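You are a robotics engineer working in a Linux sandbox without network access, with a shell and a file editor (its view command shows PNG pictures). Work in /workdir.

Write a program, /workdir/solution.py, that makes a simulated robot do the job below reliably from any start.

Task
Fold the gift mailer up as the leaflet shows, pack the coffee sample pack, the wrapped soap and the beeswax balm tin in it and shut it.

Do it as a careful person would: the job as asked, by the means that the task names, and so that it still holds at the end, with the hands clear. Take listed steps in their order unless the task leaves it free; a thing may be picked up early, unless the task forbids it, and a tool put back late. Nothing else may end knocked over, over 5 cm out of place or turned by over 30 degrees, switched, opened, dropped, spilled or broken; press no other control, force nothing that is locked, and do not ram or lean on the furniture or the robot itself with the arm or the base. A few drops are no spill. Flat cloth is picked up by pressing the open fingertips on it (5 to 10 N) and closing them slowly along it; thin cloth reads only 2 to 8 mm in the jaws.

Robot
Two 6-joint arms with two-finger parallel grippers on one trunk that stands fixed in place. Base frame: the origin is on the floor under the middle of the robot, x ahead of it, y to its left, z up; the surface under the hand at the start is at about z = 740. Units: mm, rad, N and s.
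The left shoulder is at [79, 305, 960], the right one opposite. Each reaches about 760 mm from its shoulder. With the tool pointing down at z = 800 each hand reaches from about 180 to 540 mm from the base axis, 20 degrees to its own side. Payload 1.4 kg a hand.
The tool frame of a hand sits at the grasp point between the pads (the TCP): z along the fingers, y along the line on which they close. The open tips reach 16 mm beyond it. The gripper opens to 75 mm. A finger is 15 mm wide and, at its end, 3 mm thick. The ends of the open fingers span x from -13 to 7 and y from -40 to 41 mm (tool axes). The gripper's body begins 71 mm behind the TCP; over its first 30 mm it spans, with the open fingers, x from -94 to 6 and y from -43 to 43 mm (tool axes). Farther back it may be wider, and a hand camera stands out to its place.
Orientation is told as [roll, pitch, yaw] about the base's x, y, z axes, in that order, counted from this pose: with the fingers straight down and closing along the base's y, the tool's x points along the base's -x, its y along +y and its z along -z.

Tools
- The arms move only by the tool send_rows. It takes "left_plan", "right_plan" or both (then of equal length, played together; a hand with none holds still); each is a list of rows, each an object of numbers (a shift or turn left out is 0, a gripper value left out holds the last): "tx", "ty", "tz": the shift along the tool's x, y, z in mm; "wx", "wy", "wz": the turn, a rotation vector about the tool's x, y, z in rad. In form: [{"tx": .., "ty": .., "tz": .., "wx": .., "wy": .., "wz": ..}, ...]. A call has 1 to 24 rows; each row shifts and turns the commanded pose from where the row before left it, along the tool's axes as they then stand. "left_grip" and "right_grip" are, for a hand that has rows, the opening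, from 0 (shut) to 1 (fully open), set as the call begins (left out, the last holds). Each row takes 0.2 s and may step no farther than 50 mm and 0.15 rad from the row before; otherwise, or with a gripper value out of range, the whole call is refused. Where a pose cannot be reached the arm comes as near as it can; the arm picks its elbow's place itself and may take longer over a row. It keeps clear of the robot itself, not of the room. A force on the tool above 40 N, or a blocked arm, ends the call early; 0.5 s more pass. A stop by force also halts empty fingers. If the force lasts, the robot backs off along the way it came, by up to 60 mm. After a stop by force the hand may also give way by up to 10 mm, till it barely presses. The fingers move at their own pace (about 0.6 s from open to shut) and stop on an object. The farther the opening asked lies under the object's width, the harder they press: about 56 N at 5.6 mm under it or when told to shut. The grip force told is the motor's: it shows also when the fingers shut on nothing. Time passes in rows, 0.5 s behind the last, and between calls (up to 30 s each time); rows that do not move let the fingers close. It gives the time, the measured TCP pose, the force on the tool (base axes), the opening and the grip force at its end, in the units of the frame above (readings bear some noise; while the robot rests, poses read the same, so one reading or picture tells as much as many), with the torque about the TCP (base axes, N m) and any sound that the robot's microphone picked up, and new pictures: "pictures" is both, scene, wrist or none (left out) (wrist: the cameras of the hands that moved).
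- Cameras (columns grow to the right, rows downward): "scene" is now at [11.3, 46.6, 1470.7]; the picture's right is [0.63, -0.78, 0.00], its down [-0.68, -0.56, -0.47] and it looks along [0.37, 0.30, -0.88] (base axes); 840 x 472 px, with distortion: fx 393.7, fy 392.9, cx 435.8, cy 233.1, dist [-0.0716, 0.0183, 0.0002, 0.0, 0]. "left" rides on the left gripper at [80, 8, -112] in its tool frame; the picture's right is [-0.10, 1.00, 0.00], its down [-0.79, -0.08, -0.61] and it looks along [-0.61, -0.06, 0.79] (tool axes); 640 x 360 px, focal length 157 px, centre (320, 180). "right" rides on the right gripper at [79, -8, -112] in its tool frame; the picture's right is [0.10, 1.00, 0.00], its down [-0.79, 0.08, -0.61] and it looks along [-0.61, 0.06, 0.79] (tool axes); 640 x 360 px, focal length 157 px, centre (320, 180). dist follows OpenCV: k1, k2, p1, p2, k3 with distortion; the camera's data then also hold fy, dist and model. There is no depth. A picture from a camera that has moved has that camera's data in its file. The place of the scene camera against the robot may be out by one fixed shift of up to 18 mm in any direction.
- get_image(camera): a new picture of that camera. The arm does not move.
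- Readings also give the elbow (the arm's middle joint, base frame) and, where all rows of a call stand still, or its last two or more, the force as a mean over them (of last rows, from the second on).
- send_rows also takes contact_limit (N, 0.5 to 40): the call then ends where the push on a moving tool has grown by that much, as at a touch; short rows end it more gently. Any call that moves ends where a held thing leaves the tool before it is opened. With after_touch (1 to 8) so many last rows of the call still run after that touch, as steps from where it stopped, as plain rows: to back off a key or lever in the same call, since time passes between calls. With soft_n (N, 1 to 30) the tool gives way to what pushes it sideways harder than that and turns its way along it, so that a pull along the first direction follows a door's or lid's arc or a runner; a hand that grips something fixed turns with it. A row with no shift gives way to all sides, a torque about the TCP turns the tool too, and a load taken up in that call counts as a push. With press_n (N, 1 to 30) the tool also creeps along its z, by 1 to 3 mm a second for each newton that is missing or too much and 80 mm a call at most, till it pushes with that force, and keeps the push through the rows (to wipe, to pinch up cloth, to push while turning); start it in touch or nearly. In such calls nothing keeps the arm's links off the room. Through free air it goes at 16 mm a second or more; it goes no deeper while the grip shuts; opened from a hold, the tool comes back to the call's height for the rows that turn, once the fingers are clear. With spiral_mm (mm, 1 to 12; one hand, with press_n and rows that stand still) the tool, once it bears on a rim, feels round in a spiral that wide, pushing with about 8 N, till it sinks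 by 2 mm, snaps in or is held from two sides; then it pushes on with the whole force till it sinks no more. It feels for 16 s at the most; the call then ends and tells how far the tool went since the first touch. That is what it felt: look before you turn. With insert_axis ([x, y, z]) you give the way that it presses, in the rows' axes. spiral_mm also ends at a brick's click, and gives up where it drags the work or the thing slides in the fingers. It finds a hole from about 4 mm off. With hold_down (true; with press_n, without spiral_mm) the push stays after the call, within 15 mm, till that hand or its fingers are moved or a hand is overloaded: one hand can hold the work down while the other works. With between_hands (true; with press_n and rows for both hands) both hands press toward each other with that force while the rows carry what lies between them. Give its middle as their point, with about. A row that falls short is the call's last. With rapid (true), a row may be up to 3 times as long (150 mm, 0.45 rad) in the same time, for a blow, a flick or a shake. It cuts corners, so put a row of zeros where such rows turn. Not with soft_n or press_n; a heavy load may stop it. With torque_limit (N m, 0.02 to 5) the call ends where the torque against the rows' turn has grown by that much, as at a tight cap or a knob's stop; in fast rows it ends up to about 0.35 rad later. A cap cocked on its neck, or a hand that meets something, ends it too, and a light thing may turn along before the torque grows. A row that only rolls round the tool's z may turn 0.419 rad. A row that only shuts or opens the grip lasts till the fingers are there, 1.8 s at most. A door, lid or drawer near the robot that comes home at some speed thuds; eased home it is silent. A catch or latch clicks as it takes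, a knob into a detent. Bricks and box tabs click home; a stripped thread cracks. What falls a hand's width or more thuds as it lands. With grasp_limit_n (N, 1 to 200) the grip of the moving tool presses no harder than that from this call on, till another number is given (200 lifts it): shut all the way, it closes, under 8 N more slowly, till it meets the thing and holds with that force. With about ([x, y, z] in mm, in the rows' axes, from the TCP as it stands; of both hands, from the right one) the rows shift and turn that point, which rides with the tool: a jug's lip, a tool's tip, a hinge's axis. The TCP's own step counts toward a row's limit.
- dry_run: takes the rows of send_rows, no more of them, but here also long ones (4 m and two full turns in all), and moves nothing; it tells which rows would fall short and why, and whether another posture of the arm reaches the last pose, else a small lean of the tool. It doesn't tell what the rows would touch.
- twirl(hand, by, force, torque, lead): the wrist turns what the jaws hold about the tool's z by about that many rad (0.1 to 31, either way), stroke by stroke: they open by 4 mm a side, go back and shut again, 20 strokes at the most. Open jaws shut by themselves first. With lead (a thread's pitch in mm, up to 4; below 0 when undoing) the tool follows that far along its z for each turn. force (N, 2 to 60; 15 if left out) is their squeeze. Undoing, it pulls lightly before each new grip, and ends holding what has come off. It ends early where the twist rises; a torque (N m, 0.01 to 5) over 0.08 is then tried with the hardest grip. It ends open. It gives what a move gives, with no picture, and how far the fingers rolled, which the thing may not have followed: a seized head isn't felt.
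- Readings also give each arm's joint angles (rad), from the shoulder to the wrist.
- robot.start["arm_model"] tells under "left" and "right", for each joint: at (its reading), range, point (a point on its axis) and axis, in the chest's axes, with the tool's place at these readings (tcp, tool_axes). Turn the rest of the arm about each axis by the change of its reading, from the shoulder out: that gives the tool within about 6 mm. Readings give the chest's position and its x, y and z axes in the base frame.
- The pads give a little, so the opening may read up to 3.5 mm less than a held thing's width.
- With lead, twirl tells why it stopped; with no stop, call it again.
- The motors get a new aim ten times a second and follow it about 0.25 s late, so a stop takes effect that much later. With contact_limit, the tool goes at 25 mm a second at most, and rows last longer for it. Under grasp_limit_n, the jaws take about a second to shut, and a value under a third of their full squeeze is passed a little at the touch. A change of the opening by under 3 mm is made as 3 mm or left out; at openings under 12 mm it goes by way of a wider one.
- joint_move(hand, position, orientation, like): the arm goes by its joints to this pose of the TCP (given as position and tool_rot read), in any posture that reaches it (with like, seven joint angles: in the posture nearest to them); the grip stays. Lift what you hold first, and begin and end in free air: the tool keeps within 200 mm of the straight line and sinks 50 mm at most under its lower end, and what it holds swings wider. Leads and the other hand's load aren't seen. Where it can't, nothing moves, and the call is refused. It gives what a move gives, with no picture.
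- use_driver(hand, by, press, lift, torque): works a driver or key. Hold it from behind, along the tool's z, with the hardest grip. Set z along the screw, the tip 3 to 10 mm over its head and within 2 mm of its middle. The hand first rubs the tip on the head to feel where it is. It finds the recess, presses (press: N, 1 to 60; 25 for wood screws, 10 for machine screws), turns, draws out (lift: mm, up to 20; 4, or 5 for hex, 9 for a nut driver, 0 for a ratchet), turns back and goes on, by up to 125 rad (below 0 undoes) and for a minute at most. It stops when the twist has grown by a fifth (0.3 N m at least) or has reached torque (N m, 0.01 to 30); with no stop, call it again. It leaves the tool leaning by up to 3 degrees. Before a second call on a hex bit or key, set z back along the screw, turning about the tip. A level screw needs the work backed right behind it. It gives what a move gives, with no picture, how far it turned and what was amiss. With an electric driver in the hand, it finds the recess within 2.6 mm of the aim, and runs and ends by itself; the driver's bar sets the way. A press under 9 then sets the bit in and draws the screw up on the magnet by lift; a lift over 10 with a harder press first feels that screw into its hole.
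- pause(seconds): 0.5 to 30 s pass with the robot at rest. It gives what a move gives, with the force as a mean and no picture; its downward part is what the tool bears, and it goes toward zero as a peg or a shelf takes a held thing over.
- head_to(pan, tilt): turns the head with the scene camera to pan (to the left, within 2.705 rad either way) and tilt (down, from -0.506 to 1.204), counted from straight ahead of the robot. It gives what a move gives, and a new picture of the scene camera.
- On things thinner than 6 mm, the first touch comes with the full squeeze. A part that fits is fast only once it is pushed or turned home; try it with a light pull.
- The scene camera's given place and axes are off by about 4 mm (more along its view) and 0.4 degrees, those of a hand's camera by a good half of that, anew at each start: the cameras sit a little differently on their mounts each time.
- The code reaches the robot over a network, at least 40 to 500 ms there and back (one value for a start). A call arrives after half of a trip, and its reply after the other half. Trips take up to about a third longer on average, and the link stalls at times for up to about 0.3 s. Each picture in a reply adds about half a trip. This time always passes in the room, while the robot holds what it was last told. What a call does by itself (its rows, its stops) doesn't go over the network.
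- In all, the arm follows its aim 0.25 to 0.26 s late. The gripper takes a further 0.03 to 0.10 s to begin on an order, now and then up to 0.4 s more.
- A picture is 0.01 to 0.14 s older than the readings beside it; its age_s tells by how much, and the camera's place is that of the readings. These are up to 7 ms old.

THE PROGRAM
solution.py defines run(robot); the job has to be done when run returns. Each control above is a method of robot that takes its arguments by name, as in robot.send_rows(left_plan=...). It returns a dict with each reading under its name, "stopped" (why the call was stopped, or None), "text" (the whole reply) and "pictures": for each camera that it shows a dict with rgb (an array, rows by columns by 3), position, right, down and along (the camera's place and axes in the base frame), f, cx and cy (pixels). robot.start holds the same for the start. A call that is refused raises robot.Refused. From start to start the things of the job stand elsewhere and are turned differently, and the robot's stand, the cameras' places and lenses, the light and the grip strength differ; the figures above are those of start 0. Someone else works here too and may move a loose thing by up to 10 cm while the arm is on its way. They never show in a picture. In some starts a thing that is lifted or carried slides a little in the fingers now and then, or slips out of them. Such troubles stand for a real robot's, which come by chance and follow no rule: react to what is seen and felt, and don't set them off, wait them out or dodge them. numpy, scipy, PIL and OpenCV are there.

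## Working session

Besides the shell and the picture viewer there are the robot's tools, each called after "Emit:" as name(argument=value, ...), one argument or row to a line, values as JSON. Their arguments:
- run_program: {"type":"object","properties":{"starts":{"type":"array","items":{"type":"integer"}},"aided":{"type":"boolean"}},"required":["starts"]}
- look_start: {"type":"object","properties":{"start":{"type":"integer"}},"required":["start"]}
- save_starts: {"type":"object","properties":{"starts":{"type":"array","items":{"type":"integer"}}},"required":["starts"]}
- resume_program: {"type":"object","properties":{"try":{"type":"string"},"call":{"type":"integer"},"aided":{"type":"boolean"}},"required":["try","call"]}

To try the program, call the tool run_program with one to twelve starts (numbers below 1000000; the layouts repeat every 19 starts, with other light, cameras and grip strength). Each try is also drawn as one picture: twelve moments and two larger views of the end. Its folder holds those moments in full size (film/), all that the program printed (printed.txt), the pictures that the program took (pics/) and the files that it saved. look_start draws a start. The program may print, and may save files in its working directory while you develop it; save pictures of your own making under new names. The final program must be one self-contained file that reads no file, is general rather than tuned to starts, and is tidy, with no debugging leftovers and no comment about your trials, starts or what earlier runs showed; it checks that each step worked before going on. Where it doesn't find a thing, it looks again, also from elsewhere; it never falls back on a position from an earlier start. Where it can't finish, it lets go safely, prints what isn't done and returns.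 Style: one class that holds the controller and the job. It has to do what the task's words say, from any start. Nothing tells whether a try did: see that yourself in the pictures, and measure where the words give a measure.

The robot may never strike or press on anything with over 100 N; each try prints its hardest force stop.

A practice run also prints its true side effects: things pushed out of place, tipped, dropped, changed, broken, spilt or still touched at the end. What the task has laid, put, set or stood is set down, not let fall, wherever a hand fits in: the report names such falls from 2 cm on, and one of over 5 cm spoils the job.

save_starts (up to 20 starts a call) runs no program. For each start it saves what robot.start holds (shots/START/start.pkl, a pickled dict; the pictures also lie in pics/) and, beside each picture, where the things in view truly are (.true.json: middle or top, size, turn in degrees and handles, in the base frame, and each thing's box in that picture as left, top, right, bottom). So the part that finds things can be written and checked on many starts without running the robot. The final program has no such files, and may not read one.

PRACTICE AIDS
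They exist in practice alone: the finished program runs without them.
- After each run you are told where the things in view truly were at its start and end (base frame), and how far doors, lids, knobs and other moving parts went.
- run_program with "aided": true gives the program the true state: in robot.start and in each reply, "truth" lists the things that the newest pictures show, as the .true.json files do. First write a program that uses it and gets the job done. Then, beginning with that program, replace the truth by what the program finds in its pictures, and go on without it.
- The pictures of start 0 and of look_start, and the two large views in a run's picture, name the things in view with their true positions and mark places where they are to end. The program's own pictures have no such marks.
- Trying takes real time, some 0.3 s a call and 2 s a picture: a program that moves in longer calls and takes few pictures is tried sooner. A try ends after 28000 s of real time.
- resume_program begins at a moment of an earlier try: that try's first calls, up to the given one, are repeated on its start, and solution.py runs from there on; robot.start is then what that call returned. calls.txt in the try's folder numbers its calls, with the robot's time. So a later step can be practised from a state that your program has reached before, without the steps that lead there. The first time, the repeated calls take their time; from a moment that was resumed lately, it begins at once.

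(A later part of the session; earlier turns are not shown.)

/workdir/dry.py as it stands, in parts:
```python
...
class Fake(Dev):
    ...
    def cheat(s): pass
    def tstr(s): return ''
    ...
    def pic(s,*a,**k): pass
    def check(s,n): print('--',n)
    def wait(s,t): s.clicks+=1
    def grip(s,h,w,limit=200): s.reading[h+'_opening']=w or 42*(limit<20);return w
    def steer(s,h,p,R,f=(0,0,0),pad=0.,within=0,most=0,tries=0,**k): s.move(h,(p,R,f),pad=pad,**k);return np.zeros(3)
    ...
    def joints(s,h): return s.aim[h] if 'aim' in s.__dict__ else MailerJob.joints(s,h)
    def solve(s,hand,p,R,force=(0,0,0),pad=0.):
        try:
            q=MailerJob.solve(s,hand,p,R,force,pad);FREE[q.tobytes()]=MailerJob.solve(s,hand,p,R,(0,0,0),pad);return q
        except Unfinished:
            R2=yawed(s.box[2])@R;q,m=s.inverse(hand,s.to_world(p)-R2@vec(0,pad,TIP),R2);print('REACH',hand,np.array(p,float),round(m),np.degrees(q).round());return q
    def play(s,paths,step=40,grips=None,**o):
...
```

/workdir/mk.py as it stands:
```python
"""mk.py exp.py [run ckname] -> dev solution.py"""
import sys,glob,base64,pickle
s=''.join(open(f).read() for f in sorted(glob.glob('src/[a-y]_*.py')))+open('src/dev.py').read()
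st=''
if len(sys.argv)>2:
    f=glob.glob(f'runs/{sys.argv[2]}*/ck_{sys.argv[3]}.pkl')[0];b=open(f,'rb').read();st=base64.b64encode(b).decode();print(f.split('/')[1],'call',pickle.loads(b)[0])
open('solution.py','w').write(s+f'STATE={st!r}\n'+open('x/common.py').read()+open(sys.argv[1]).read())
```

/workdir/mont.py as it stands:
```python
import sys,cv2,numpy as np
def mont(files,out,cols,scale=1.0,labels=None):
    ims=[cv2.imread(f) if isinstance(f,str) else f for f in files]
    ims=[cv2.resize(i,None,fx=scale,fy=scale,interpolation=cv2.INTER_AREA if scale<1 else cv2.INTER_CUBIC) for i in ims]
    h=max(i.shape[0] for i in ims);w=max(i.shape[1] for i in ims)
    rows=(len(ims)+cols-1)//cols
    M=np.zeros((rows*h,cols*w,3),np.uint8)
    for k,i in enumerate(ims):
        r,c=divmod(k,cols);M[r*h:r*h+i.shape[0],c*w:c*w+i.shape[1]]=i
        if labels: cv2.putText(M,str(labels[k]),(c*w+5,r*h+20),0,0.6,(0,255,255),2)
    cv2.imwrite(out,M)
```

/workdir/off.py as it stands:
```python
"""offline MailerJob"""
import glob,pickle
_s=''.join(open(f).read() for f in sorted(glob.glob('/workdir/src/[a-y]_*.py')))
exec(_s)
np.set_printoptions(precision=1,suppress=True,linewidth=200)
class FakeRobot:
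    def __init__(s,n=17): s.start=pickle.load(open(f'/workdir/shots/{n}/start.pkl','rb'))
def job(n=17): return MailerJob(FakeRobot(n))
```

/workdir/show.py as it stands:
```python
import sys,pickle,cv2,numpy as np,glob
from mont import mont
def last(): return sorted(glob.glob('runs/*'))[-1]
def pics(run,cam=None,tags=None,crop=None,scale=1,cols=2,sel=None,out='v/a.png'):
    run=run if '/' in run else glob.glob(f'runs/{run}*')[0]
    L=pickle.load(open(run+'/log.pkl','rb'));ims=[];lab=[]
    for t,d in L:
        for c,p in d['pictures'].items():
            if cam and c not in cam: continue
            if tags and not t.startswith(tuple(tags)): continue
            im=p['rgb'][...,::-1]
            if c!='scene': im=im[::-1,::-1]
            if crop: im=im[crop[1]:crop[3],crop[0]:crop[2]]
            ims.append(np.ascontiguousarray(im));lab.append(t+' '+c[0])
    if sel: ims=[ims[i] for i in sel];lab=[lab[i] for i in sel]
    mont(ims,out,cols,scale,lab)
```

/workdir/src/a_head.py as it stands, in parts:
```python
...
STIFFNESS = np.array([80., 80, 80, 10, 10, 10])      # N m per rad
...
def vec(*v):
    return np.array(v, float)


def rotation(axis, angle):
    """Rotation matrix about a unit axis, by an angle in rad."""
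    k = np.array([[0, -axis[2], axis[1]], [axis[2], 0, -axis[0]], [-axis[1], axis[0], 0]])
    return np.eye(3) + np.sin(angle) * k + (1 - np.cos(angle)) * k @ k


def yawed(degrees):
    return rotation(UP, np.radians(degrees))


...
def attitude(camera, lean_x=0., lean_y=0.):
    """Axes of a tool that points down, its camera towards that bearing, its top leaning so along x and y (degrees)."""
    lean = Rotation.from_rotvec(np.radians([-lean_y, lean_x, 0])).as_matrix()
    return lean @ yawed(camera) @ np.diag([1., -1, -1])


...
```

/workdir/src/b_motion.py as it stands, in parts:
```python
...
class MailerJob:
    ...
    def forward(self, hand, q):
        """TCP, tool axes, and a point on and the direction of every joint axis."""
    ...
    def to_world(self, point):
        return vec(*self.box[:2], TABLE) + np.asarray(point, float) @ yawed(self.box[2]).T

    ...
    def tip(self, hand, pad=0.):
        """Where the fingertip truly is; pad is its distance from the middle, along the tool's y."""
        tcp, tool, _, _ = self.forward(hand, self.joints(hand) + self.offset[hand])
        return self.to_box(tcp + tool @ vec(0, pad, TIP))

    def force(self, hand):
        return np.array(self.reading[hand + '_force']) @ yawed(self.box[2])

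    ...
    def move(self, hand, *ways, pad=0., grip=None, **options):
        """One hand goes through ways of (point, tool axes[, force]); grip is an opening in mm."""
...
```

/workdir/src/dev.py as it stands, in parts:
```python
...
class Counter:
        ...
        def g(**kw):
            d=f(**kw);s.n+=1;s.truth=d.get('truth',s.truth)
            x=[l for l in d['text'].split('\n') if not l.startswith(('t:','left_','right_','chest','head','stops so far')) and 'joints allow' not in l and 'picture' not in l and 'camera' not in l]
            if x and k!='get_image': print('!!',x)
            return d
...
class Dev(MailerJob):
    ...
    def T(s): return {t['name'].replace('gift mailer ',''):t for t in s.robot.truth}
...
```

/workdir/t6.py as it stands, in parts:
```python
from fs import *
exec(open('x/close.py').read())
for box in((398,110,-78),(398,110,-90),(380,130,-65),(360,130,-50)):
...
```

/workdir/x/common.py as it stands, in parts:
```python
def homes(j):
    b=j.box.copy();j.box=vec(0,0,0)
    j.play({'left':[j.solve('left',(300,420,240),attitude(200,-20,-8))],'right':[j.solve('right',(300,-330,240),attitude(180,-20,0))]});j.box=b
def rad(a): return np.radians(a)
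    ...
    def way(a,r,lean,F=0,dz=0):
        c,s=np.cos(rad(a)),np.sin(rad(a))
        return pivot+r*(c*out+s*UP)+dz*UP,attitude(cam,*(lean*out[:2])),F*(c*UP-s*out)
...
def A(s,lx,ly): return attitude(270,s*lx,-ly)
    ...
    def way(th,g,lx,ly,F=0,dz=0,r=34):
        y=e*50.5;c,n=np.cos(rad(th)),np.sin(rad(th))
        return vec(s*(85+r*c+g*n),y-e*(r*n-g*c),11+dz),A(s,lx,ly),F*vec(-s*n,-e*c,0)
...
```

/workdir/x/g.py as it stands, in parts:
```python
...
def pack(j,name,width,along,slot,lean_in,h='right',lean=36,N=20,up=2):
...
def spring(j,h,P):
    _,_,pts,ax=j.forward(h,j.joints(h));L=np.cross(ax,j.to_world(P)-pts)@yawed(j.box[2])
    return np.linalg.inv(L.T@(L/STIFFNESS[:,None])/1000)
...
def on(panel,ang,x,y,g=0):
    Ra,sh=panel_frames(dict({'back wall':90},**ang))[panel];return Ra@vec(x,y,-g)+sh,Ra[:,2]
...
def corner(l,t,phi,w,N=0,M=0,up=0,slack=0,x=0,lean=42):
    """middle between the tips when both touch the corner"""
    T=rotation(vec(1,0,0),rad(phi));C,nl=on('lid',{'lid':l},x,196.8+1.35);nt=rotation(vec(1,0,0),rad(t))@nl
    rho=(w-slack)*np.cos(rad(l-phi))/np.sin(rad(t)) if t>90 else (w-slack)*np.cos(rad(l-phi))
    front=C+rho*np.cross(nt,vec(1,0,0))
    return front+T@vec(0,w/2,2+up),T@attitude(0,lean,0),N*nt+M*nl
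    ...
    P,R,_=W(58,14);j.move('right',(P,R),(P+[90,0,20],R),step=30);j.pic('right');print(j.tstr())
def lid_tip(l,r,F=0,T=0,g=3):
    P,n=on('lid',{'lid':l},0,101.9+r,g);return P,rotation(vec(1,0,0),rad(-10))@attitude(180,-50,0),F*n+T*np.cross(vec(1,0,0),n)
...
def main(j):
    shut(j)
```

Emit:
resume_program(
  try="076_start17",
  call=510,
  aided=true,
)

```text
start 17: the program ran to its end; ended at 944 s after 122 calls; force stops 0; side effects: none; picture: runs/077_start17/film.png
truly, at the start (base frame, mm): gift mailer middle [367.0, 133.0, 741.0], turned -81.0 degrees; coffee sample pack middle [437.0, -128.0, 756.0], turned -81.0 degrees; gift mailer inside top [371.0, 134.0, 743.0], turned -81.0 degrees; wrapped soap middle [351.0, -141.0, 756.0], turned -81.0 degrees; beeswax balm tin middle [279.0, -152.0, 756.0], turned -81.0 degrees; goods board middle [363.0, -139.0, 744.0], turned -81.0 degrees; gift mailer front wall middle [293.0, 122.0, 741.0], turned to 0.0 degrees (shut 90.0, open 0.0); gift mailer right inner wall middle [393.0, -39.0, 741.0], turned to 0.0 degrees (shut 90.0, open 0.0); gift mailer right front ear middle [310.0, 17.0, 741.0], turned to -0.0 degrees (shut 90.0, open 0.0); gift mailer right wall top middle [389.0, -10.0, 741.0], turned to -0.0 degrees (shut 90.0, open 0.0); gift mailer left front ear middle [278.0, 227.0, 741.0], turned to -0.0 degrees (shut 90.0, open 0.0); gift mailer right outer wall middle [384.0, 19.0, 741.0], turned to -0.0 degrees (shut 90.0, open 0.0); gift mailer left outer wall middle [349.0, 247.0, 741.0], turned to -0.0 degrees (shut 90.0, open 0.0); gift mailer left wall top middle [345.0, 276.0, 741.0], turned to -0.0 degrees (shut 90.0, open 0.0); gift mailer back wall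 middle [442.0, 144.0, 741.0], turned to -0.0 degrees (shut 90.0, open 0.0); gift mailer right back ear middle [456.0, 39.0, 741.0], turned to 0.0 degrees (shut 90.0, open 0.0)
truly, at the end (base frame, mm): gift mailer middle [318.0, 85.0, 741.0], turned -56.0 degrees; coffee sample pack middle [300.0, 134.0, 751.0], turned -56.0 degrees; gift mailer inside top [321.0, 87.0, 743.0], turned -56.0 degrees; wrapped soap middle [356.0, 45.0, 751.0], turned -144.0 degrees; beeswax balm tin middle [319.0, 82.0, 751.0], turned -141.0 degrees; gift mailer left lid wing middle [298.0, 164.0, 841.0], turned to 91.4 degrees (shut 90.0, open 0.0); goods board middle [363.0, -139.0, 744.0], turned -81.0 degrees; gift mailer left wall top middle [270.0, 156.0, 795.0], turned to 81.6 degrees (shut 90.0, open 0.0); gift mailer tuck flap middle [336.0, 97.0, 896.0], turned to 71.0 degrees (shut 90.0, open 0.0); yellow t-shirt middle [537.0, -385.0, 773.0], its own corners (two of the hem, then the upper outer ends) [[540.0, -451.0, 741.0], [542.0, -395.0, 741.0], [635.0, -357.0, 741.0], [459.0, -443.0, 746.0]], the middle of its top edge [543.0, -303.0, 742.0], 20% lying open; gift mailer left outer wall middle [269.0, 159.0, 768.0], turned to 89.5 degrees (shut 90.0, open 0.0); gift mailer left inner wall middle [272.0, 153.0, 770.0], turned to 97.6 degrees (shut 90.0, open 0.0); gift mailer lid middle [356.0, 110.0, 842.0], turned to 1.6 degrees (shut 90.0, open 0.0); gift mailer back wall middle [358.0, 112.0, 768.0], turned to 91.0 degrees (shut 90.0, open 0.0); gift mailer right wall top middle [365.0, 14.0, 795.0], turned to 84.1 degrees (shut 90.0, open 0.0); gift mailer right lid wing middle [382.0, 36.0, 841.0], turned to 90.8 degrees (shut 90.0, open 0.0)
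truly, parts that move: gift mailer front wall turns from 90 (shut) to 0 (open) degrees: 0 at the start, 0 to 89.6 on the way, 89.6 at the end; gift mailer right inner wall turns from 90 (shut) to 0 (open) degrees: 0 at the start, 0 to 95.1 on the way, 95.1 at the end; gift mailer right front ear turns from 90 (shut) to 0 (open) degrees: -0 at the start, -0 to 89.4 on the way, 89.4 at the end; gift mailer right wall top turns from 90 (shut) to 0 (open) degrees: -0 at the start, -0 to 84.1 on the way, 84.1 at the end; gift mailer left front ear turns from 90 (shut) to 0 (open) degrees: -0 at the start, -0 to -0 on the way, -0 at the end; gift mailer right outer wall turns from 90 (shut) to 0 (open) degrees: -0 at the start, -0 to 89.5 on the way, 89.5 at the end; gift mailer left outer wall turns from 90 (shut) to 0 (open) degrees: -0 at the start, -0 to 89.5 on the way, 89.5 at the end; gift mailer left wall top turns from 90 (shut) to 0 (open) degrees: -0 at the start, -0 to 81.6 on the way, 81.6 at the end
0 bw=91 l=6 tf=71 llw=92 rlw=91
l [ -1.1  -1.1 -21. ] [ 1.2 -0.7 -5.7] r [-3.  -7.4 -4.3] [-0.5  1.9 -0.9] box 373,105,-70 fw=90 bw=91 l=6 tf=71 llw=92 rlw=91
l [ -1.1  -1.  -20.9] [ 1.2 -0.7 -5.7] r [-2.2 -7.2 -3.9] [-0.7  1.9 -1. ] box 373,105,-70 fw=90 bw=91 l=6 tf=71 llw=92 rlw=91
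l [10.5 13.7 18.4] [ 1.2 -0.4 -5.9] r [-1.5 -9.2 -6.3] [-0.4  1.7 -0.4] box 353,100,-61 fw=90 bw=91 l=2 tf=71 llw=92 rlw=91
l [ 4.8  4.7 14.2] [ 1.2  0.3 -2.7] r [-1.5 -9.7 -6.2] [-0.2  1.7 -0.3] box 353,100,-61 fw=90 bw=91 l=2 tf=71 llw=92 rlw=91
l [ 4.6  5.9 11.4] [-0.  -0.2 -1.2] r [ -2.4 -11.1  -7.1] [ 0.1  1.7 -0.1] box 353,100,-61 fw=90 bw=91 l=2 tf=71 llw=92 rlw=91
l [5.4 4.9 9.9] [-0.4 -0.1 -1.3] r [ -2.7 -11.9  -8.8] [0.1 1.5 0.1] box 353,100,-61 fw=90 bw=91 l=2 tf=71 llw=92 rlw=91
l [5.4 4.3 9.9] [-0.3 -0.1 -1.3] r [-1.7 -8.9 -6.6] [-0.4  1.5 -0.4] box 353,100,-61 fw=90 bw=91 l=2 tf=71 llw=92 rlw=91
l [ 5.5  4.4 10. ] [-0.3 -0.2 -1.3] r [-2.5 -8.8 -5.5] [-0.5  1.5 -0.5] box 353,100,-61 fw=90 bw=91 l=2 tf=71 llw=92 rlw=91
box 351,99,-60 fw=90 bw=91 l=2 tf=71 llw=91 low=90 lwt=82 liw=98 rlw=91 rwt=84 riw=95
checkpoint in 600 box 351,99,-60 fw=90 bw=91 l=2 tf=71 llw=91 low=90 lwt=82 liw=98 rlw=91 rwt=84 riw=95
l [ 9.  21.8 15.5] [-0.3 -2.9 -1.8] box 337,94,-60 fw=90 bw=91 l=2 tf=71 llw=91 rlw=91
l [ 8.2 18.5 13.7] [-0.1 -1.8 -1.5] box 337,94,-60 fw=90 bw=91 l=2 tf=71 llw=91 rlw=91
l [ 7.  17.9 13.3] [ 0.  -1.5 -1.7] box 337,94,-60 bw=91 l=2 tf=71 llw=91 rlw=91
l [ 7.1 10.6 11.8] [-0.1 -1.  -2. ] box 335,93,-60 fw=90 bw=91 l=2 tf=71 llw=91 rlw=91
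l [ 7.2 11.1 12. ] [-0.1 -1.3 -1.8] box 335,93,-60 fw=90 bw=91 l=2 tf=71 llw=91 rlw=91
l [ 7.8 12.6 12.1] [-0.1 -1.4 -1.8] box 334,93,-59 fw=90 bw=91 l=2 tf=71 llw=91 rlw=91
l [ 6.8  7.3 10.9] [-0.  -0.9 -2. ] box 328,90,-59 fw=90 bw=91 l=2 tf=71 llw=91 rlw=91
l [ 6.5 10.3 11.7] [-0.1 -1.2 -1.9] box 326,89,-58 fw=90 bw=91 l=2 tf=71 llw=91 rlw=91
l [ 7.2 11.2 12.7] [-0.3 -1.3 -1.9] box 325,88,-58 fw=90 bw=91 l=2 tf=71 llw=91 rlw=91
l [ 9.2  9.3 13.5] [-0.4 -1.1 -3.1] box 321,86,-57 fw=90 bw=91 l=2 tf=71 llw=91 rlw=91
l [ 9.9 10.3 13.8] [-0.2 -1.2 -3.1] box 320,86,-57 fw=90 bw=91 l=2 tf=71 llw=91 rlw=91
l [10.4 11.1 14.2] [-0.  -1.2 -3.1] box 319,85,-57 fw=90 bw=91 l=2 tf=71 llw=91 rlw=91
box 318,85,-56 fw=90 bw=91 l=2 tf=71 llw=91 low=90 lwt=82 liw=98 rlw=91 rwt=84 riw=95
box 318,85,-56 fw=90 bw=91 l=2 tf=71 llw=91 lwt=82 liw=98 rlw=91 row=90 rwt=84 riw=95
box 318,85,-56 bw=91 l=2 tf=71 llw=91 low=90 lwt=82 liw=98 rlw=91 rwt=84
```

```bash
cd /workdir && head -24 runs/077*/printed.txt | cut -c1-170
```

```text
 steer [  0.   64.4 129.2] err [-0.7  0.5  0.9]
l [0.3 0.9 5.1] [ 0.  -0.4 -0.2] box 397,110,-79 fw=90 bw=90 l=3 tf=71 llw=92 rlw=91
l [0.7 1.2 3.8] [-0.6 -0.5  1. ] box 397,110,-78 fw=90 bw=90 l=3 tf=71 llw=92 rlw=91
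l [0.5 1.3 3.3] [-0.8 -0.5  1.6] box 396,110,-78 fw=90 bw=90 l=3 tf=71 llw=92 rlw=91
l [-0.2  0.9  2.9] [-0.8 -0.7  1.3] box 390,109,-76 fw=90 bw=91 l=4 tf=71 llw=92 rlw=91
l [0.4 2.9 4.9] [-0.9 -0.9  0.8] box 378,107,-72 fw=90 bw=91 l=4 tf=71 llw=92 rlw=91
l [0.5 3.  5.2] [-0.9 -0.9  0.8] box 378,107,-72 fw=90 bw=91 l=4 tf=71 llw=92 rlw=91
l [1.1 3.  5.2] [-0.9 -0.8  0.8] box 378,106,-72 fw=90 bw=91 l=4 tf=71 llw=92 rlw=91
l [2.  3.9 1.4] [-0.9 -0.9  0.2] box 373,106,-69 fw=90 bw=91 l=4 tf=71 llw=92 rlw=91
l [2.1 3.8 1.4] [-0.4 -0.5  0. ] box 373,106,-69 fw=90 bw=91 l=4 tf=71 llw=92 rlw=91
l [1.4 3.1 0.5] [ 0.  -0.1 -0.1] box 373,106,-69 fw=90 bw=91 l=4 tf=71 llw=92 rlw=91
l [ -0.1  -1.2 -10.9] [ 0.4  0.2 -1.2] box 373,105,-69 fw=90 bw=91 l=4 tf=71 llw=92 rlw=91
l [-0.3  1.8 -9.9] [ 1.4 -0.1 -3.7] box 373,105,-69 fw=90 bw=91 l=5 tf=71 llw=92 rlw=91
l [ -0.3   1.9 -10.1] [ 1.1 -0.4 -4. ] box 373,105,-69 fw=90 bw=91 l=6 tf=71 llw=92 rlw=91
l [ -0.    1.8 -17. ] [ 1.  -0.4 -5.1] box 373,105,-69 fw=90 bw=91 l=6 tf=71 llw=92 rlw=91
l [  0.    1.9 -16.8] [ 1.  -0.5 -5.2] box 373,105,-69 fw=90 bw=91 l=6 tf=71 llw=92 rlw=91
l [ -0.1   1.8 -17. ] [ 1.  -0.5 -5.2] box 373,105,-69 fw=90 bw=91 l=6 tf=71 llw=92 rlw=91
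 steer [  0.  -59.8 110.8] err [-0.7  0.6  0.5]
checkpoint ready 549 box 373,105,-69 fw=90 bw=91 l=6 tf=71 llw=92 lwt=82 liw=98 rfe=89 rlw=91 rwt=84 riw=95
l [ -0.5   2.2 -17.4] [ 1.  -0.8 -4.1] r [-3.4  0.8  3.2] [ 0.   0.4 -0.6] box 373,105,-70 fw=90 bw=91 l=6 tf=71 llw=92 rlw=91
l [ -0.5   2.1 -17.2] [ 1.2 -0.7 -4.5] r [-1.6  0.5  0.9] [-0.6  0.8 -0.7] box 373,105,-70 fw=90 bw=91 l=6 tf=71 llw=92 rlw=91
l [ -0.6   2.1 -17.2] [ 1.2 -0.7 -4.5] r [-0.4 -1.4 -0.5] [-1.2  1.3 -1.2] box 373,105,-70 fw=90 bw=91 l=6 tf=71 llw=92 rlw=91
l [ -0.8   2.  -17.5] [ 1.2 -0.3 -3.8] r [-2.7  0.   3.4] [-1.1  1.9 -1.7] box 373,105,-70 fw=90 bw=91 l=6 tf=71 llw=92 rlw=91
l [ -0.7   2.  -17.4] [ 1.2 -0.3 -3.8] r [-1.8 -2.1  0.9] [-1.   1.5 -1.2] box 373,105,-70 fw=90 bw=91 l=6 tf=71 llw=92 rlw=91
```

```bash
cd /workdir && cat > t7.py <<'E'
from off import *
j=job();j.offset={'left':np.radians([.43,-1.3,1.55,-1.1,1.88,1.2]),'right':np.radians([-.18,.16,.74,-.93,.42,1.48])};j.box=vec(397,110,-79)
L=pickle.load(open('runs/076_start17/log.pkl','rb'))
for i,(t,d) in enumerate(L[:24]):
    j.reading=d;q=j.joints('right');P=j.tip('right');tcp,R,pts,ax=j.forward('right',q)
    Lv=np.cross(ax,j.to_world(P)-pts)@yawed(j.box[2]);C=Lv.T@(Lv/STIFFNESS[:,None])/1000
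    Rb=yawed(j.box[2]).T@R
    if i%2==0: print(i,P,j.force('right'),'y',(Rb[:,1]*100).round(),np.degrees(q).round(),d['right_opening'])
print(C)
E
python t7.py
```

```text
0 [  1.8  40.7 173.8] [-4.   8.8  1. ] y [   2. -100.   -8.] [ 41.  49.  51.  53.  56. -55.] 32.0
2 [  2.1  27.9 149.1] [ 1.  -0.1  1.4] y [   2. -100.   -8.] [ 41.  45.  63.  45.  56. -54.] 32.0
4 [  1.6  26.7 147.7] [ 3.4 -1.   5.4] y [  2. -99. -11.] [ 42.  43.  67.  41.  57. -54.] 32.0
6 [  1.5  20.2 145.5] [ 4.8 -4.8  5.7] y [  2. -99. -15.] [ 42.  40.  75.  34.  58. -54.] 32.0
8 [  1.3  16.5 143.7] [2.3 1.3 8.2] y [  1. -97. -24.] [ 44.  35.  84.  25.  61. -54.] 32.0
10 [  0.9  16.7 141.2] [ 3.4 -0.4  9.9] y [ -1. -93. -36.] [ 45.  31.  94.  12.  65. -55.] 32.0
12 [ -2.2  17.4 139.1] [ 2.6 -0.6  8.9] y [ -2. -88. -48.] [ 46.  29. 102.   1.  69. -55.] 32.4
14 [ -2.7  20.  137.4] [ 3.5 -2.   9. ] y [ -4. -81. -58.] [ 48.  28. 109. -10.  73. -57.] 32.4
16 [ -2.9  20.2 136.8] [ 1.4 -1.2 10. ] y [ -6. -77. -64.] [ 49.  28. 112. -17.  76. -58.] 32.4
18 [ -2.9  20.1 135.8] [ 3.3 -1.4  8.2] y [ -7. -74. -67.] [ 49.  28. 115. -21.  77. -58.] 32.4
20 [ -3.2  19.4 135.1] [ 4.2 -2.5  9.9] y [ -8. -71. -70.] [ 50.  28. 117. -26.  78. -59.] 32.4
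22 [ -4.2  20.2 134.8] [ 3.1 -1.9  9. ] y [ -9. -69. -72.] [ 50.  29. 118. -29.  80. -59.] 32.4
[[ 5.9  0.  -3.7]
 [ 0.   7.7  3.9]
 [-3.7  3.9  6.3]]
```

```bash
cd /workdir
python - <<'E'
s=open('x/close.py').read()
i=s.index('def lid_tip(')
s=s[:i]+'''def follow(j,h,way,knots,pad=0.,lead=7,boost=3.,most=2.,within=2.,hold=None,cam=None,**k):
    S=np.concatenate([np.linspace(a,b,30) for a,b in zip(knots,knots[1:])]);W=[way(*s) for s in S];P=np.array([w[0] for w in W])
    run=np.r_[0,np.cumsum(np.linalg.norm(np.diff(P,axis=0),axis=1))];pt=lambda d:np.array([np.interp(d,run,c) for c in P.T])
    at=0;push=0;side=np.zeros(3);stall=0
    for it in range(int(run[-1]/lead*3)+6):
        goal=min(at+lead,run[-1]);p,R,F=way(*[np.interp(goal,run,c) for c in S.T]);D=pt(goal)-pt(goal-3);D/=np.linalg.norm(D)
        F=F+push*D+side;pl={h:[j.solve(h,p,R,F,pad=pad)]}
        if hold: pl[hold[0]]=[j.solve(hold[0],hold[1],hold[2],hold[3]-.5*F*(1,1,0))]
        for _ in range(3):
            if j.play(pl,step=12,**k): break
        tip=j.tip(h,pad);e=p-tip;short=e@D;now=goal-short;e=e-short*D
        j.pic(cam or h);print(f'{goal:.0f}/{run[-1]:.0f} short {short:.1f} e',e,f'push {push:.1f}',side,' '.join(t for t in j.tstr().split() if t[0] not in'rl' or t[:2] in('l=',)))
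        if now>run[-1]-within: return True
        stall=stall+1 if push>=boost and now<at+1 else 0
        if stall>1: break
        push=np.clip(push+.15*short,-1,boost);side=side+.5*spring(j,h,p)@e;side*=min(1,most/np.linalg.norm(side));at=max(now,0)
    return False
def straddle(l,t,phi,Mt,Ml,w=32):
    rho=w*np.cos(rad(l-phi))/np.sin(rad(t));a=w*np.sin(rad(l-phi))-rho*np.cos(rad(t));N=Mt/rho
    return corner(l,t,phi,w,N,max(0,(Ml-N*(rho+95*np.cos(rad(t))))/(95-a)))
def shut(j,w=32):
    j.cheat();t=j.angles['tuck flap']
    P,R=vec(-85,-5,56),A(-1,30,22)
    j.move('left',(P+[-50,-30,120],R),(P+[0,0,25],R),grip=0,step=30);j.steer('left',P+[0,0,8],R)
    j.move('left',(P,R,(0,0,-3)),(P,R,(2,0,-14)),step=8);hold=('left',P,R,vec(2,0,-14));j.pic('left');print(j.tip('left'),j.tstr());j.hold=hold
    follow(j,'right',lambda l,t,N,k:corner(l,t,4,w,N,0,slack=k),[(0,66,0,4),(3,80,1.2,4),(5,95,3,2),(6,112,4.3,0)],hold=hold)
    j.check('ready');shut2(j)
def shut2(j,w=32):
    hold=j.hold
    follow(j,'right',straddle,[(6,112,4,150,30),(15,112,8,150,60),(45,112,25,150,110),(67,110,40,145,145)],hold=hold)
    j.check('in');print('rear tip',j.tip('right',-w/2))
    def rear(l,phi,F):
        P,n=on('lid',{'lid':l},0,101.9+70,3);R=rotation(vec(1,0,0),rad(phi))@attitude(0,42,0);return P,R,F*n
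    j.move('right',rear(68,30,2.5),rear(69,15,3),pad=-w/2,step=8);j.pic('right');print(j.tstr())
    follow(j,'right',rear,[(69,15,3),(78,0,5),(90,-8,7)],pad=-w/2,hold=hold,boost=6)
    j.move('right',rear(91,-8,12),pad=-w/2,step=8);j.wait(8);j.pic('right');print(j.tstr())
    P,R,_=rear(90,-8,0);j.move('right',(P,R),(P+[0,0,20],R),(P+[60,0,90],R),pad=-w/2,step=12);j.pic('right');print(j.tstr())
    _,P,R,_=hold;j.move('left',(P,R),(P+[0,0,20],R),(P+[-50,-30,120],R),step=15)
    homes(j);j.wait(10);j.pic();print(j.tstr())
'''
open('x/close.py','w').write(s)
E
cat > g.sh <<'E'
cat x/sides.py x/pack.py x/close.py > x/g.py; printf "def main(j):\n    $1\n" >> x/g.py
python mk.py x/g.py $2 $3; python dry.py | grep -v "${4:-zzz}"
E
sh g.sh "shut(j)" 076 ready HIT
```

```text
076_start17 call 510
-- ready
-- in
```

Emit:
resume_program(
  try="076_start17",
  call=510,
  aided=true,
)

```text
start 17: the program ran to its end; ended at 902 s after 52 calls; force stops 0; side effects: none; picture: runs/078_start17/film.png
truly, at the start (base frame, mm): gift mailer middle [367.0, 133.0, 741.0], turned -81.0 degrees; coffee sample pack middle [437.0, -128.0, 756.0], turned -81.0 degrees; gift mailer inside top [371.0, 134.0, 743.0], turned -81.0 degrees; wrapped soap middle [351.0, -141.0, 756.0], turned -81.0 degrees; beeswax balm tin middle [279.0, -152.0, 756.0], turned -81.0 degrees; goods board middle [363.0, -139.0, 744.0], turned -81.0 degrees; gift mailer front wall middle [293.0, 122.0, 741.0], turned to 0.0 degrees (shut 90.0, open 0.0); gift mailer right inner wall middle [393.0, -39.0, 741.0], turned to 0.0 degrees (shut 90.0, open 0.0); gift mailer right front ear middle [310.0, 17.0, 741.0], turned to -0.0 degrees (shut 90.0, open 0.0); gift mailer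 right wall top middle [389.0, -10.0, 741.0], turned to -0.0 degrees (shut 90.0, open 0.0); gift mailer left front ear middle [278.0, 227.0, 741.0], turned to -0.0 degrees (shut 90.0, open 0.0); gift mailer right outer wall middle [384.0, 19.0, 741.0], turned to -0.0 degrees (shut 90.0, open 0.0); gift mailer left outer wall middle [349.0, 247.0, 741.0], turned to -0.0 degrees (shut 90.0, open 0.0); gift mailer left wall top middle [345.0, 276.0, 741.0], turned to -0.0 degrees (shut 90.0, open 0.0); gift mailer back wall middle [442.0, 144.0, 741.0], turned to -0.0 degrees (shut 90.0, open 0.0); gift mailer right back ear middle [456.0, 39.0, 741.0], turned to 0.0 degrees (shut 90.0, open 0.0)
truly, at the end (base frame, mm): gift mailer middle [385.0, 103.0, 742.0], turned -86.0 degrees; coffee sample pack middle [386.0, 155.0, 751.0], turned -81.0 degrees; wrapped soap middle [398.0, 52.0, 751.0], turned -175.0 degrees; beeswax balm tin middle [385.0, 101.0, 752.0], turned -170.0 degrees; gift mailer left wall top middle [379.0, 188.0, 794.0], turned to 94.9 degrees (shut 90.0, open 0.0); gift mailer left outer wall middle [379.0, 192.0, 768.0], turned to 89.5 degrees (shut 90.0, open 0.0); gift mailer left inner wall middle [380.0, 184.0, 768.0], turned to 84.3 degrees (shut 90.0, open 0.0); goods board middle [363.0, -139.0, 744.0], turned -81.0 degrees; yellow t-shirt middle [537.0, -385.0, 773.0], its own corners (two of the hem, then the upper outer ends) [[540.0, -451.0, 741.0], [542.0, -395.0, 741.0], [635.0, -357.0, 741.0], [459.0, -443.0, 746.0]], the middle of its top edge [543.0, -303.0, 742.0], 20% lying open; gift mailer lid middle [386.0, 103.0, 793.0], turned to 91.1 degrees (shut 90.0, open 0.0); gift mailer front wall middle [336.0, 100.0, 768.0], turned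 to 89.2 degrees (shut 90.0, open 0.0); gift mailer tuck flap middle [339.0, 100.0, 768.0], turned to 88.5 degrees (shut 90.0, open 0.0); gift mailer back wall middle [434.0, 107.0, 768.0], turned to 91.2 degrees (shut 90.0, open 0.0); checked napkin middle [527.0, 671.0, 765.0], its own corners [[496.0, 674.0, 741.0], [556.0, 598.0, 745.0], [602.0, 674.0, 779.0], [438.0, 703.0, 742.0]], 20% lying open; gift mailer right wall top middle [391.0, 18.0, 795.0], turned to 84.1 degrees (shut 90.0, open 0.0); gift mailer right outer wall middle [391.0, 15.0, 768.0], turned to 89.5 degrees (shut 90.0, open 0.0)
truly, parts that move: gift mailer front wall turns from 90 (shut) to 0 (open) degrees: 0 at the start, 0 to 89.5 on the way, 89.2 at the end; gift mailer right inner wall turns from 90 (shut) to 0 (open) degrees: 0 at the start, 0 to 95.1 on the way, 95.1 at the end; gift mailer right front ear turns from 90 (shut) to 0 (open) degrees: -0 at the start, -0 to -0 on the way, -0 at the end; gift mailer right wall top turns from 90 (shut) to 0 (open) degrees: -0 at the start, -0 to 84.1 on the way, 84.1 at the end; gift mailer left front ear turns from 90 (shut) to 0 (open) degrees: -0 at the start, -0 to -0 on the way, -0 at the end; gift mailer right outer wall turns from 90 (shut) to 0 (open) degrees: -0 at the start, -0 to 89.5 on the way, 89.5 at the end; gift mailer left outer wall turns from 90 (shut) to 0 (open) degrees: -0 at the start, -0 to 90.5 on the way, 89.5 at the end; gift mailer left wall top turns from 90 (shut) to 0 (open) degrees: -0 at the start, -0 to 94.9 on the way, 94.9 at the end
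] err [-0.1 -0.8  0.6]
[-86.   -7.   55.6] box 397,109,-79 fw=90 bw=90 tf=71 llw=92 low=90 lwt=93 liw=86 rlw=91 rwt=84 riw=95
7/33 short -2.3 e [-1.3 -0.2  0.2] push 0.0 [0. 0. 0.] box 397,109,-79 fw=90 bw=90 tf=82
16/33 short -2.6 e [-1.7 -2.   1.2] push -0.3 [-0.1  0.  -0. ] box 397,109,-79 fw=90 bw=90 l=3 tf=94
26/33 short 6.9 e [-1.6 -5.7  1.4] push -0.7 [-0.2 -0.2  0.1] box 397,109,-79 fw=90 bw=90 tf=98
26/33 short 5.7 e [-1.6 -4.2  1. ] push 0.3 [-0.1 -0.6  0.4] box 397,109,-79 fw=90 bw=90 l=2 tf=97
27/33 short 6.8 e [-1.6 -3.9  0.9] push 1.1 [-0.1 -0.9  0.6] box 397,109,-79 fw=90 bw=90 l=2 tf=96
28/33 short 5.5 e [-1.8 -1.7  0.4] push 2.2 [-0.2 -1.2  0.8] box 397,109,-79 fw=90 bw=90 l=3 tf=95
29/33 short 6.8 e [-2.1 -1.   0.2] push 3.0 [-0.3 -1.3  0.8] box 397,109,-79 fw=90 bw=90 l=4 tf=95
29/33 short 6.9 e [-1.9 -1.   0.2] push 3.0 [-0.5 -1.4  0.8] box 397,109,-79 fw=90 bw=90 l=4 tf=95
29/33 short 7.1 e [-1.9 -1.   0.2] push 3.0 [-0.7 -1.4  0.7] box 397,109,-79 fw=90 bw=90 l=4 tf=95
checkpoint ready 534 box 397,109,-79 fw=90 bw=90 l=4 tf=95 llw=92 low=90 lwt=94 liw=85 rlw=91 rwt=84 riw=95
7/87 short 18.9 e [-2.2  2.1 -4.5] push 0.0 [0. 0. 0.] box 397,109,-79 fw=90 bw=90 tf=102
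7/87 short 13.7 e [-1.6  2.8 -5.9] push 2.8 [-0.7  0.5 -0.9] box 397,109,-79 fw=90 bw=90 l=3 tf=99
7/87 short 13.2 e [-1.7  2.6 -5.5] push 3.0 [-1.1  0.8 -1.5] box 397,109,-79 fw=90 bw=90 l=3 tf=98
7/87 short 13.3 e [-1.6  2.7 -5.7] push 3.0 [-1.   0.8 -1.5] box 398,109,-79 fw=90 bw=90 l=3 tf=98
checkpoint in 542 box 398,109,-79 fw=90 bw=90 l=3 tf=98 llw=92 low=90 lwt=94 liw=85 rlw=91 rwt=84 riw=95
rear tip [  1.7  44.4 147.8]
box 387,104,-85 fw=90 bw=92 l=41 tf=141 llw=92 low=90 lwt=94 liw=86 rlw=91 rwt=84 riw=95
7/26 short 17.6 e [ 1.6 -8.8  3.2] push 0.0 [0. 0. 0.] box 387,104,-85 fw=90 bw=92 l=46 tf=139
7/26 short 14.8 e [ 1.4 -7.2  2.6] push 2.6 [ 0.9 -1.1  1.4] box 387,104,-85 fw=90 bw=92 l=48 tf=139
7/26 short 12.7 e [ 1.4 -6.4  2.3] push 4.9 [ 0.9 -1.1  1.4] box 387,104,-85 fw=90 bw=92 l=50 tf=138
!! ['stopped in row 1 (right hand): the arm was blocked (hand on something outside); the commanded pose is now the measured one']
7/26 short -37.7 e [-17.8  25.8  -9.4] push 6.0 [ 0.9 -1.1  1.4] box 386,103,-86 fw=89 l=91 tf=91
box 386,103,-86 fw=89 l=92 tf=90 llw=90 low=90 lwt=95 liw=84 rlw=91 row=90 rwt=84 riw=95
box 386,103,-86 fw=89 bw=91 l=91 tf=88 llw=90 low=90 lwt=95 liw=84 rlw=91 rwt=84 riw=95
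box 385,103,-86 fw=89 bw=91 l=91 tf=88 low=90 lwt=95 liw=84 row=90 rwt=84
```

```bash
cd /workdir && head -30 runs/078*/printed.txt | cut -c1-150
```

```text
 steer [-85.  -5.  64.] err [-0.1 -0.8  0.6]
[-86.   -7.   55.6] box 397,109,-79 fw=90 bw=90 tf=71 llw=92 low=90 lwt=93 liw=86 rlw=91 rwt=84 riw=95
7/33 short -2.3 e [-1.3 -0.2  0.2] push 0.0 [0. 0. 0.] box 397,109,-79 fw=90 bw=90 tf=82
16/33 short -2.6 e [-1.7 -2.   1.2] push -0.3 [-0.1  0.  -0. ] box 397,109,-79 fw=90 bw=90 l=3 tf=94
26/33 short 6.9 e [-1.6 -5.7  1.4] push -0.7 [-0.2 -0.2  0.1] box 397,109,-79 fw=90 bw=90 tf=98
26/33 short 5.7 e [-1.6 -4.2  1. ] push 0.3 [-0.1 -0.6  0.4] box 397,109,-79 fw=90 bw=90 l=2 tf=97
27/33 short 6.8 e [-1.6 -3.9  0.9] push 1.1 [-0.1 -0.9  0.6] box 397,109,-79 fw=90 bw=90 l=2 tf=96
28/33 short 5.5 e [-1.8 -1.7  0.4] push 2.2 [-0.2 -1.2  0.8] box 397,109,-79 fw=90 bw=90 l=3 tf=95
29/33 short 6.8 e [-2.1 -1.   0.2] push 3.0 [-0.3 -1.3  0.8] box 397,109,-79 fw=90 bw=90 l=4 tf=95
29/33 short 6.9 e [-1.9 -1.   0.2] push 3.0 [-0.5 -1.4  0.8] box 397,109,-79 fw=90 bw=90 l=4 tf=95
29/33 short 7.1 e [-1.9 -1.   0.2] push 3.0 [-0.7 -1.4  0.7] box 397,109,-79 fw=90 bw=90 l=4 tf=95
checkpoint ready 534 box 397,109,-79 fw=90 bw=90 l=4 tf=95 llw=92 low=90 lwt=94 liw=85 rlw=91 rwt=84 riw=95
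7/87 short 18.9 e [-2.2  2.1 -4.5] push 0.0 [0. 0. 0.] box 397,109,-79 fw=90 bw=90 tf=102
7/87 short 13.7 e [-1.6  2.8 -5.9] push 2.8 [-0.7  0.5 -0.9] box 397,109,-79 fw=90 bw=90 l=3 tf=99
7/87 short 13.2 e [-1.7  2.6 -5.5] push 3.0 [-1.1  0.8 -1.5] box 397,109,-79 fw=90 bw=90 l=3 tf=98
7/87 short 13.3 e [-1.6  2.7 -5.7] push 3.0 [-1.   0.8 -1.5] box 398,109,-79 fw=90 bw=90 l=3 tf=98
checkpoint in 542 box 398,109,-79 fw=90 bw=90 l=3 tf=98 llw=92 low=90 lwt=94 liw=85 rlw=91 rwt=84 riw=95
rear tip [  1.7  44.4 147.8]
box 387,104,-85 fw=90 bw=92 l=41 tf=141 llw=92 low=90 lwt=94 liw=86 rlw=91 rwt=84 riw=95
7/26 short 17.6 e [ 1.6 -8.8  3.2] push 0.0 [0. 0. 0.] box 387,104,-85 fw=90 bw=92 l=46 tf=139
7/26 short 14.8 e [ 1.4 -7.2  2.6] push 2.6 [ 0.9 -1.1  1.4] box 387,104,-85 fw=90 bw=92 l=48 tf=139
7/26 short 12.7 e [ 1.4 -6.4  2.3] push 4.9 [ 0.9 -1.1  1.4] box 387,104,-85 fw=90 bw=92 l=50 tf=138
!! ['stopped in row 1 (right hand): the arm was blocked (hand on something outside); the commanded pose is now the measured one']
7/26 short -37.7 e [-17.8  25.8  -9.4] push 6.0 [ 0.9 -1.1  1.4] box 386,103,-86 fw=89 l=91 tf=91
box 386,103,-86 fw=89 l=92 tf=90 llw=90 low=90 lwt=95 liw=84 rlw=91 row=90 rwt=84 riw=95
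box 386,103,-86 fw=89 bw=91 l=91 tf=88 llw=90 low=90 lwt=95 liw=84 rlw=91 rwt=84 riw=95
box 385,103,-86 fw=89 bw=91 l=91 tf=88 low=90 lwt=95 liw=84 row=90 rwt=84
```

```bash
cd /workdir && python -c "
from show import *
pics('078',['right'],crop=(130,20,510,340),scale=.8,cols=5,sel=[0,1,2,3,9,10,13,14,17,18,19,20])
"
```

```text
Traceback (most recent call last):
  File "<string>", line 3, in <module>
    pics('078',['right'],crop=(130,20,510,340),scale=.8,cols=5,sel=[0,1,2,3,9,10,13,14,17,18,19,20])
    ~~~~^^^^^^^^^^^^^^^^^^^^^^^^^^^^^^^^^^^^^^^^^^^^^^^^^^^^^^^^^^^^^^^^^^^^^^^^^^^^^^^^^^^^^^^^^^^^
  File "/workdir/show.py", line 15, in pics
    if sel: ims=[ims[i] for i in sel];lab=[lab[i] for i in sel]
                 ~~~^^^
IndexError: list index out of range
```

View /workdir/v/a.png

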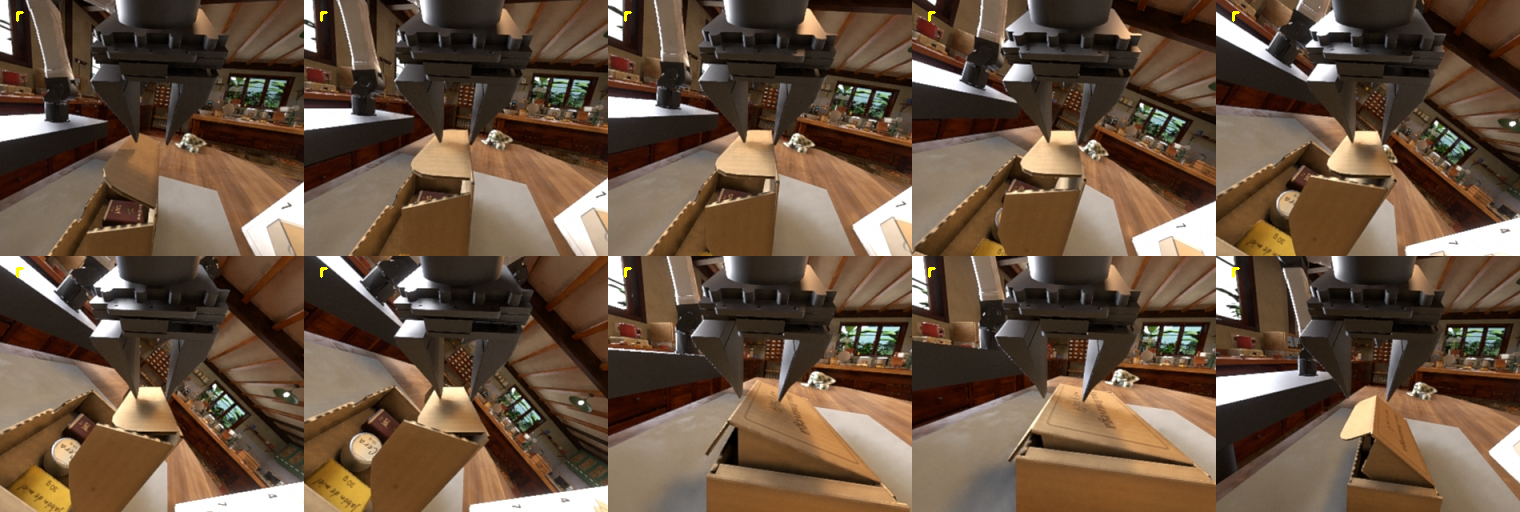

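```bash
cd /workdir && python -c "
from show import *
pics('078',['right'],crop=(170,90,470,340),scale=1,cols=5,sel=[0,1,2,8,12,13,16,17,18,19])
"
```

```text
(no output)
```

View /workdir/v/a.png

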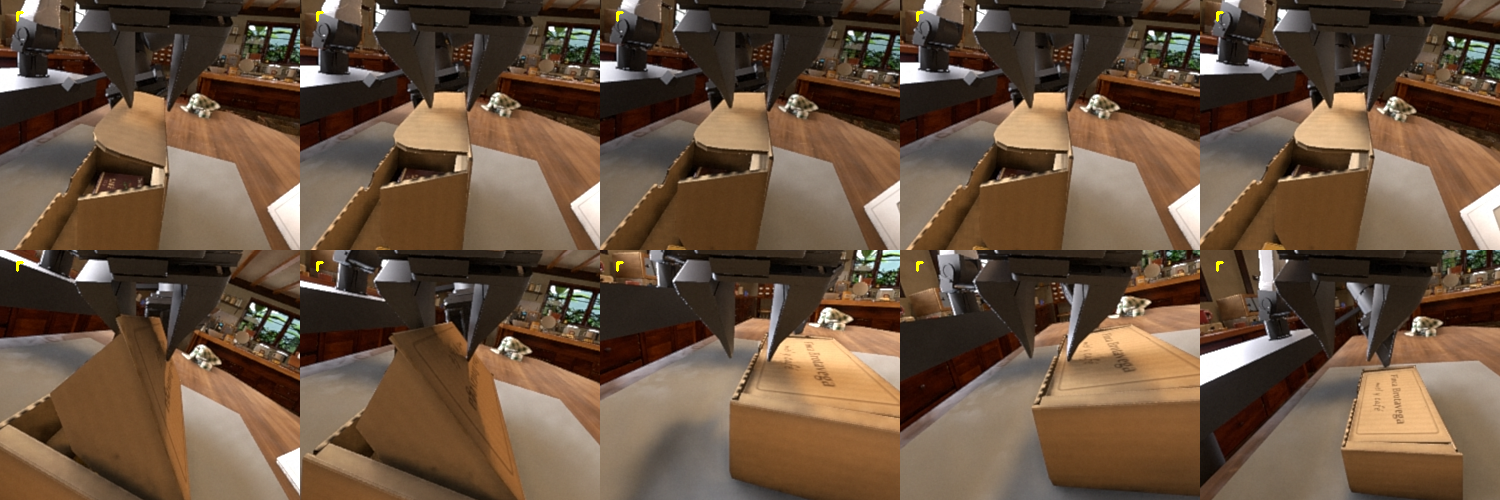

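```bash
cd /workdir
python - <<'E'
s=open('x/close.py').read()
s=s.replace("""    follow(j,'right',lambda l,t,N,k:corner(l,t,4,w,N,0,slack=k),[(0,66,0,4),(3,80,1.2,4),(5,95,3,2),(6,112,4.3,0)],hold=hold)
""","""    P,R,_=corner(0,t,4,40,up=12,slack=8);j.steer('right',P,R,grip=40)
    follow(j,'right',lambda t,N:corner(0,t,4,40,N,0,slack=8),[(66,0),(80,1),(95,2.8),(111,4.3)],hold=hold);j.grip('right',w)
""").replace("def shut(j,w=32)","def shut(j,w=31)").replace("def shut2(j,w=32)","def shut2(j,w=31)").replace("Mt,Ml,w=32","Mt,Ml,w=31").replace("[(6,112,4,150,30),(15","[(1,112,4,150,20),(15")
open('x/close.py','w').write(s)
E
sh g.sh "shut(j)" 076 ready HIT
```

```text
076_start17 call 510
-- ready
-- in
```

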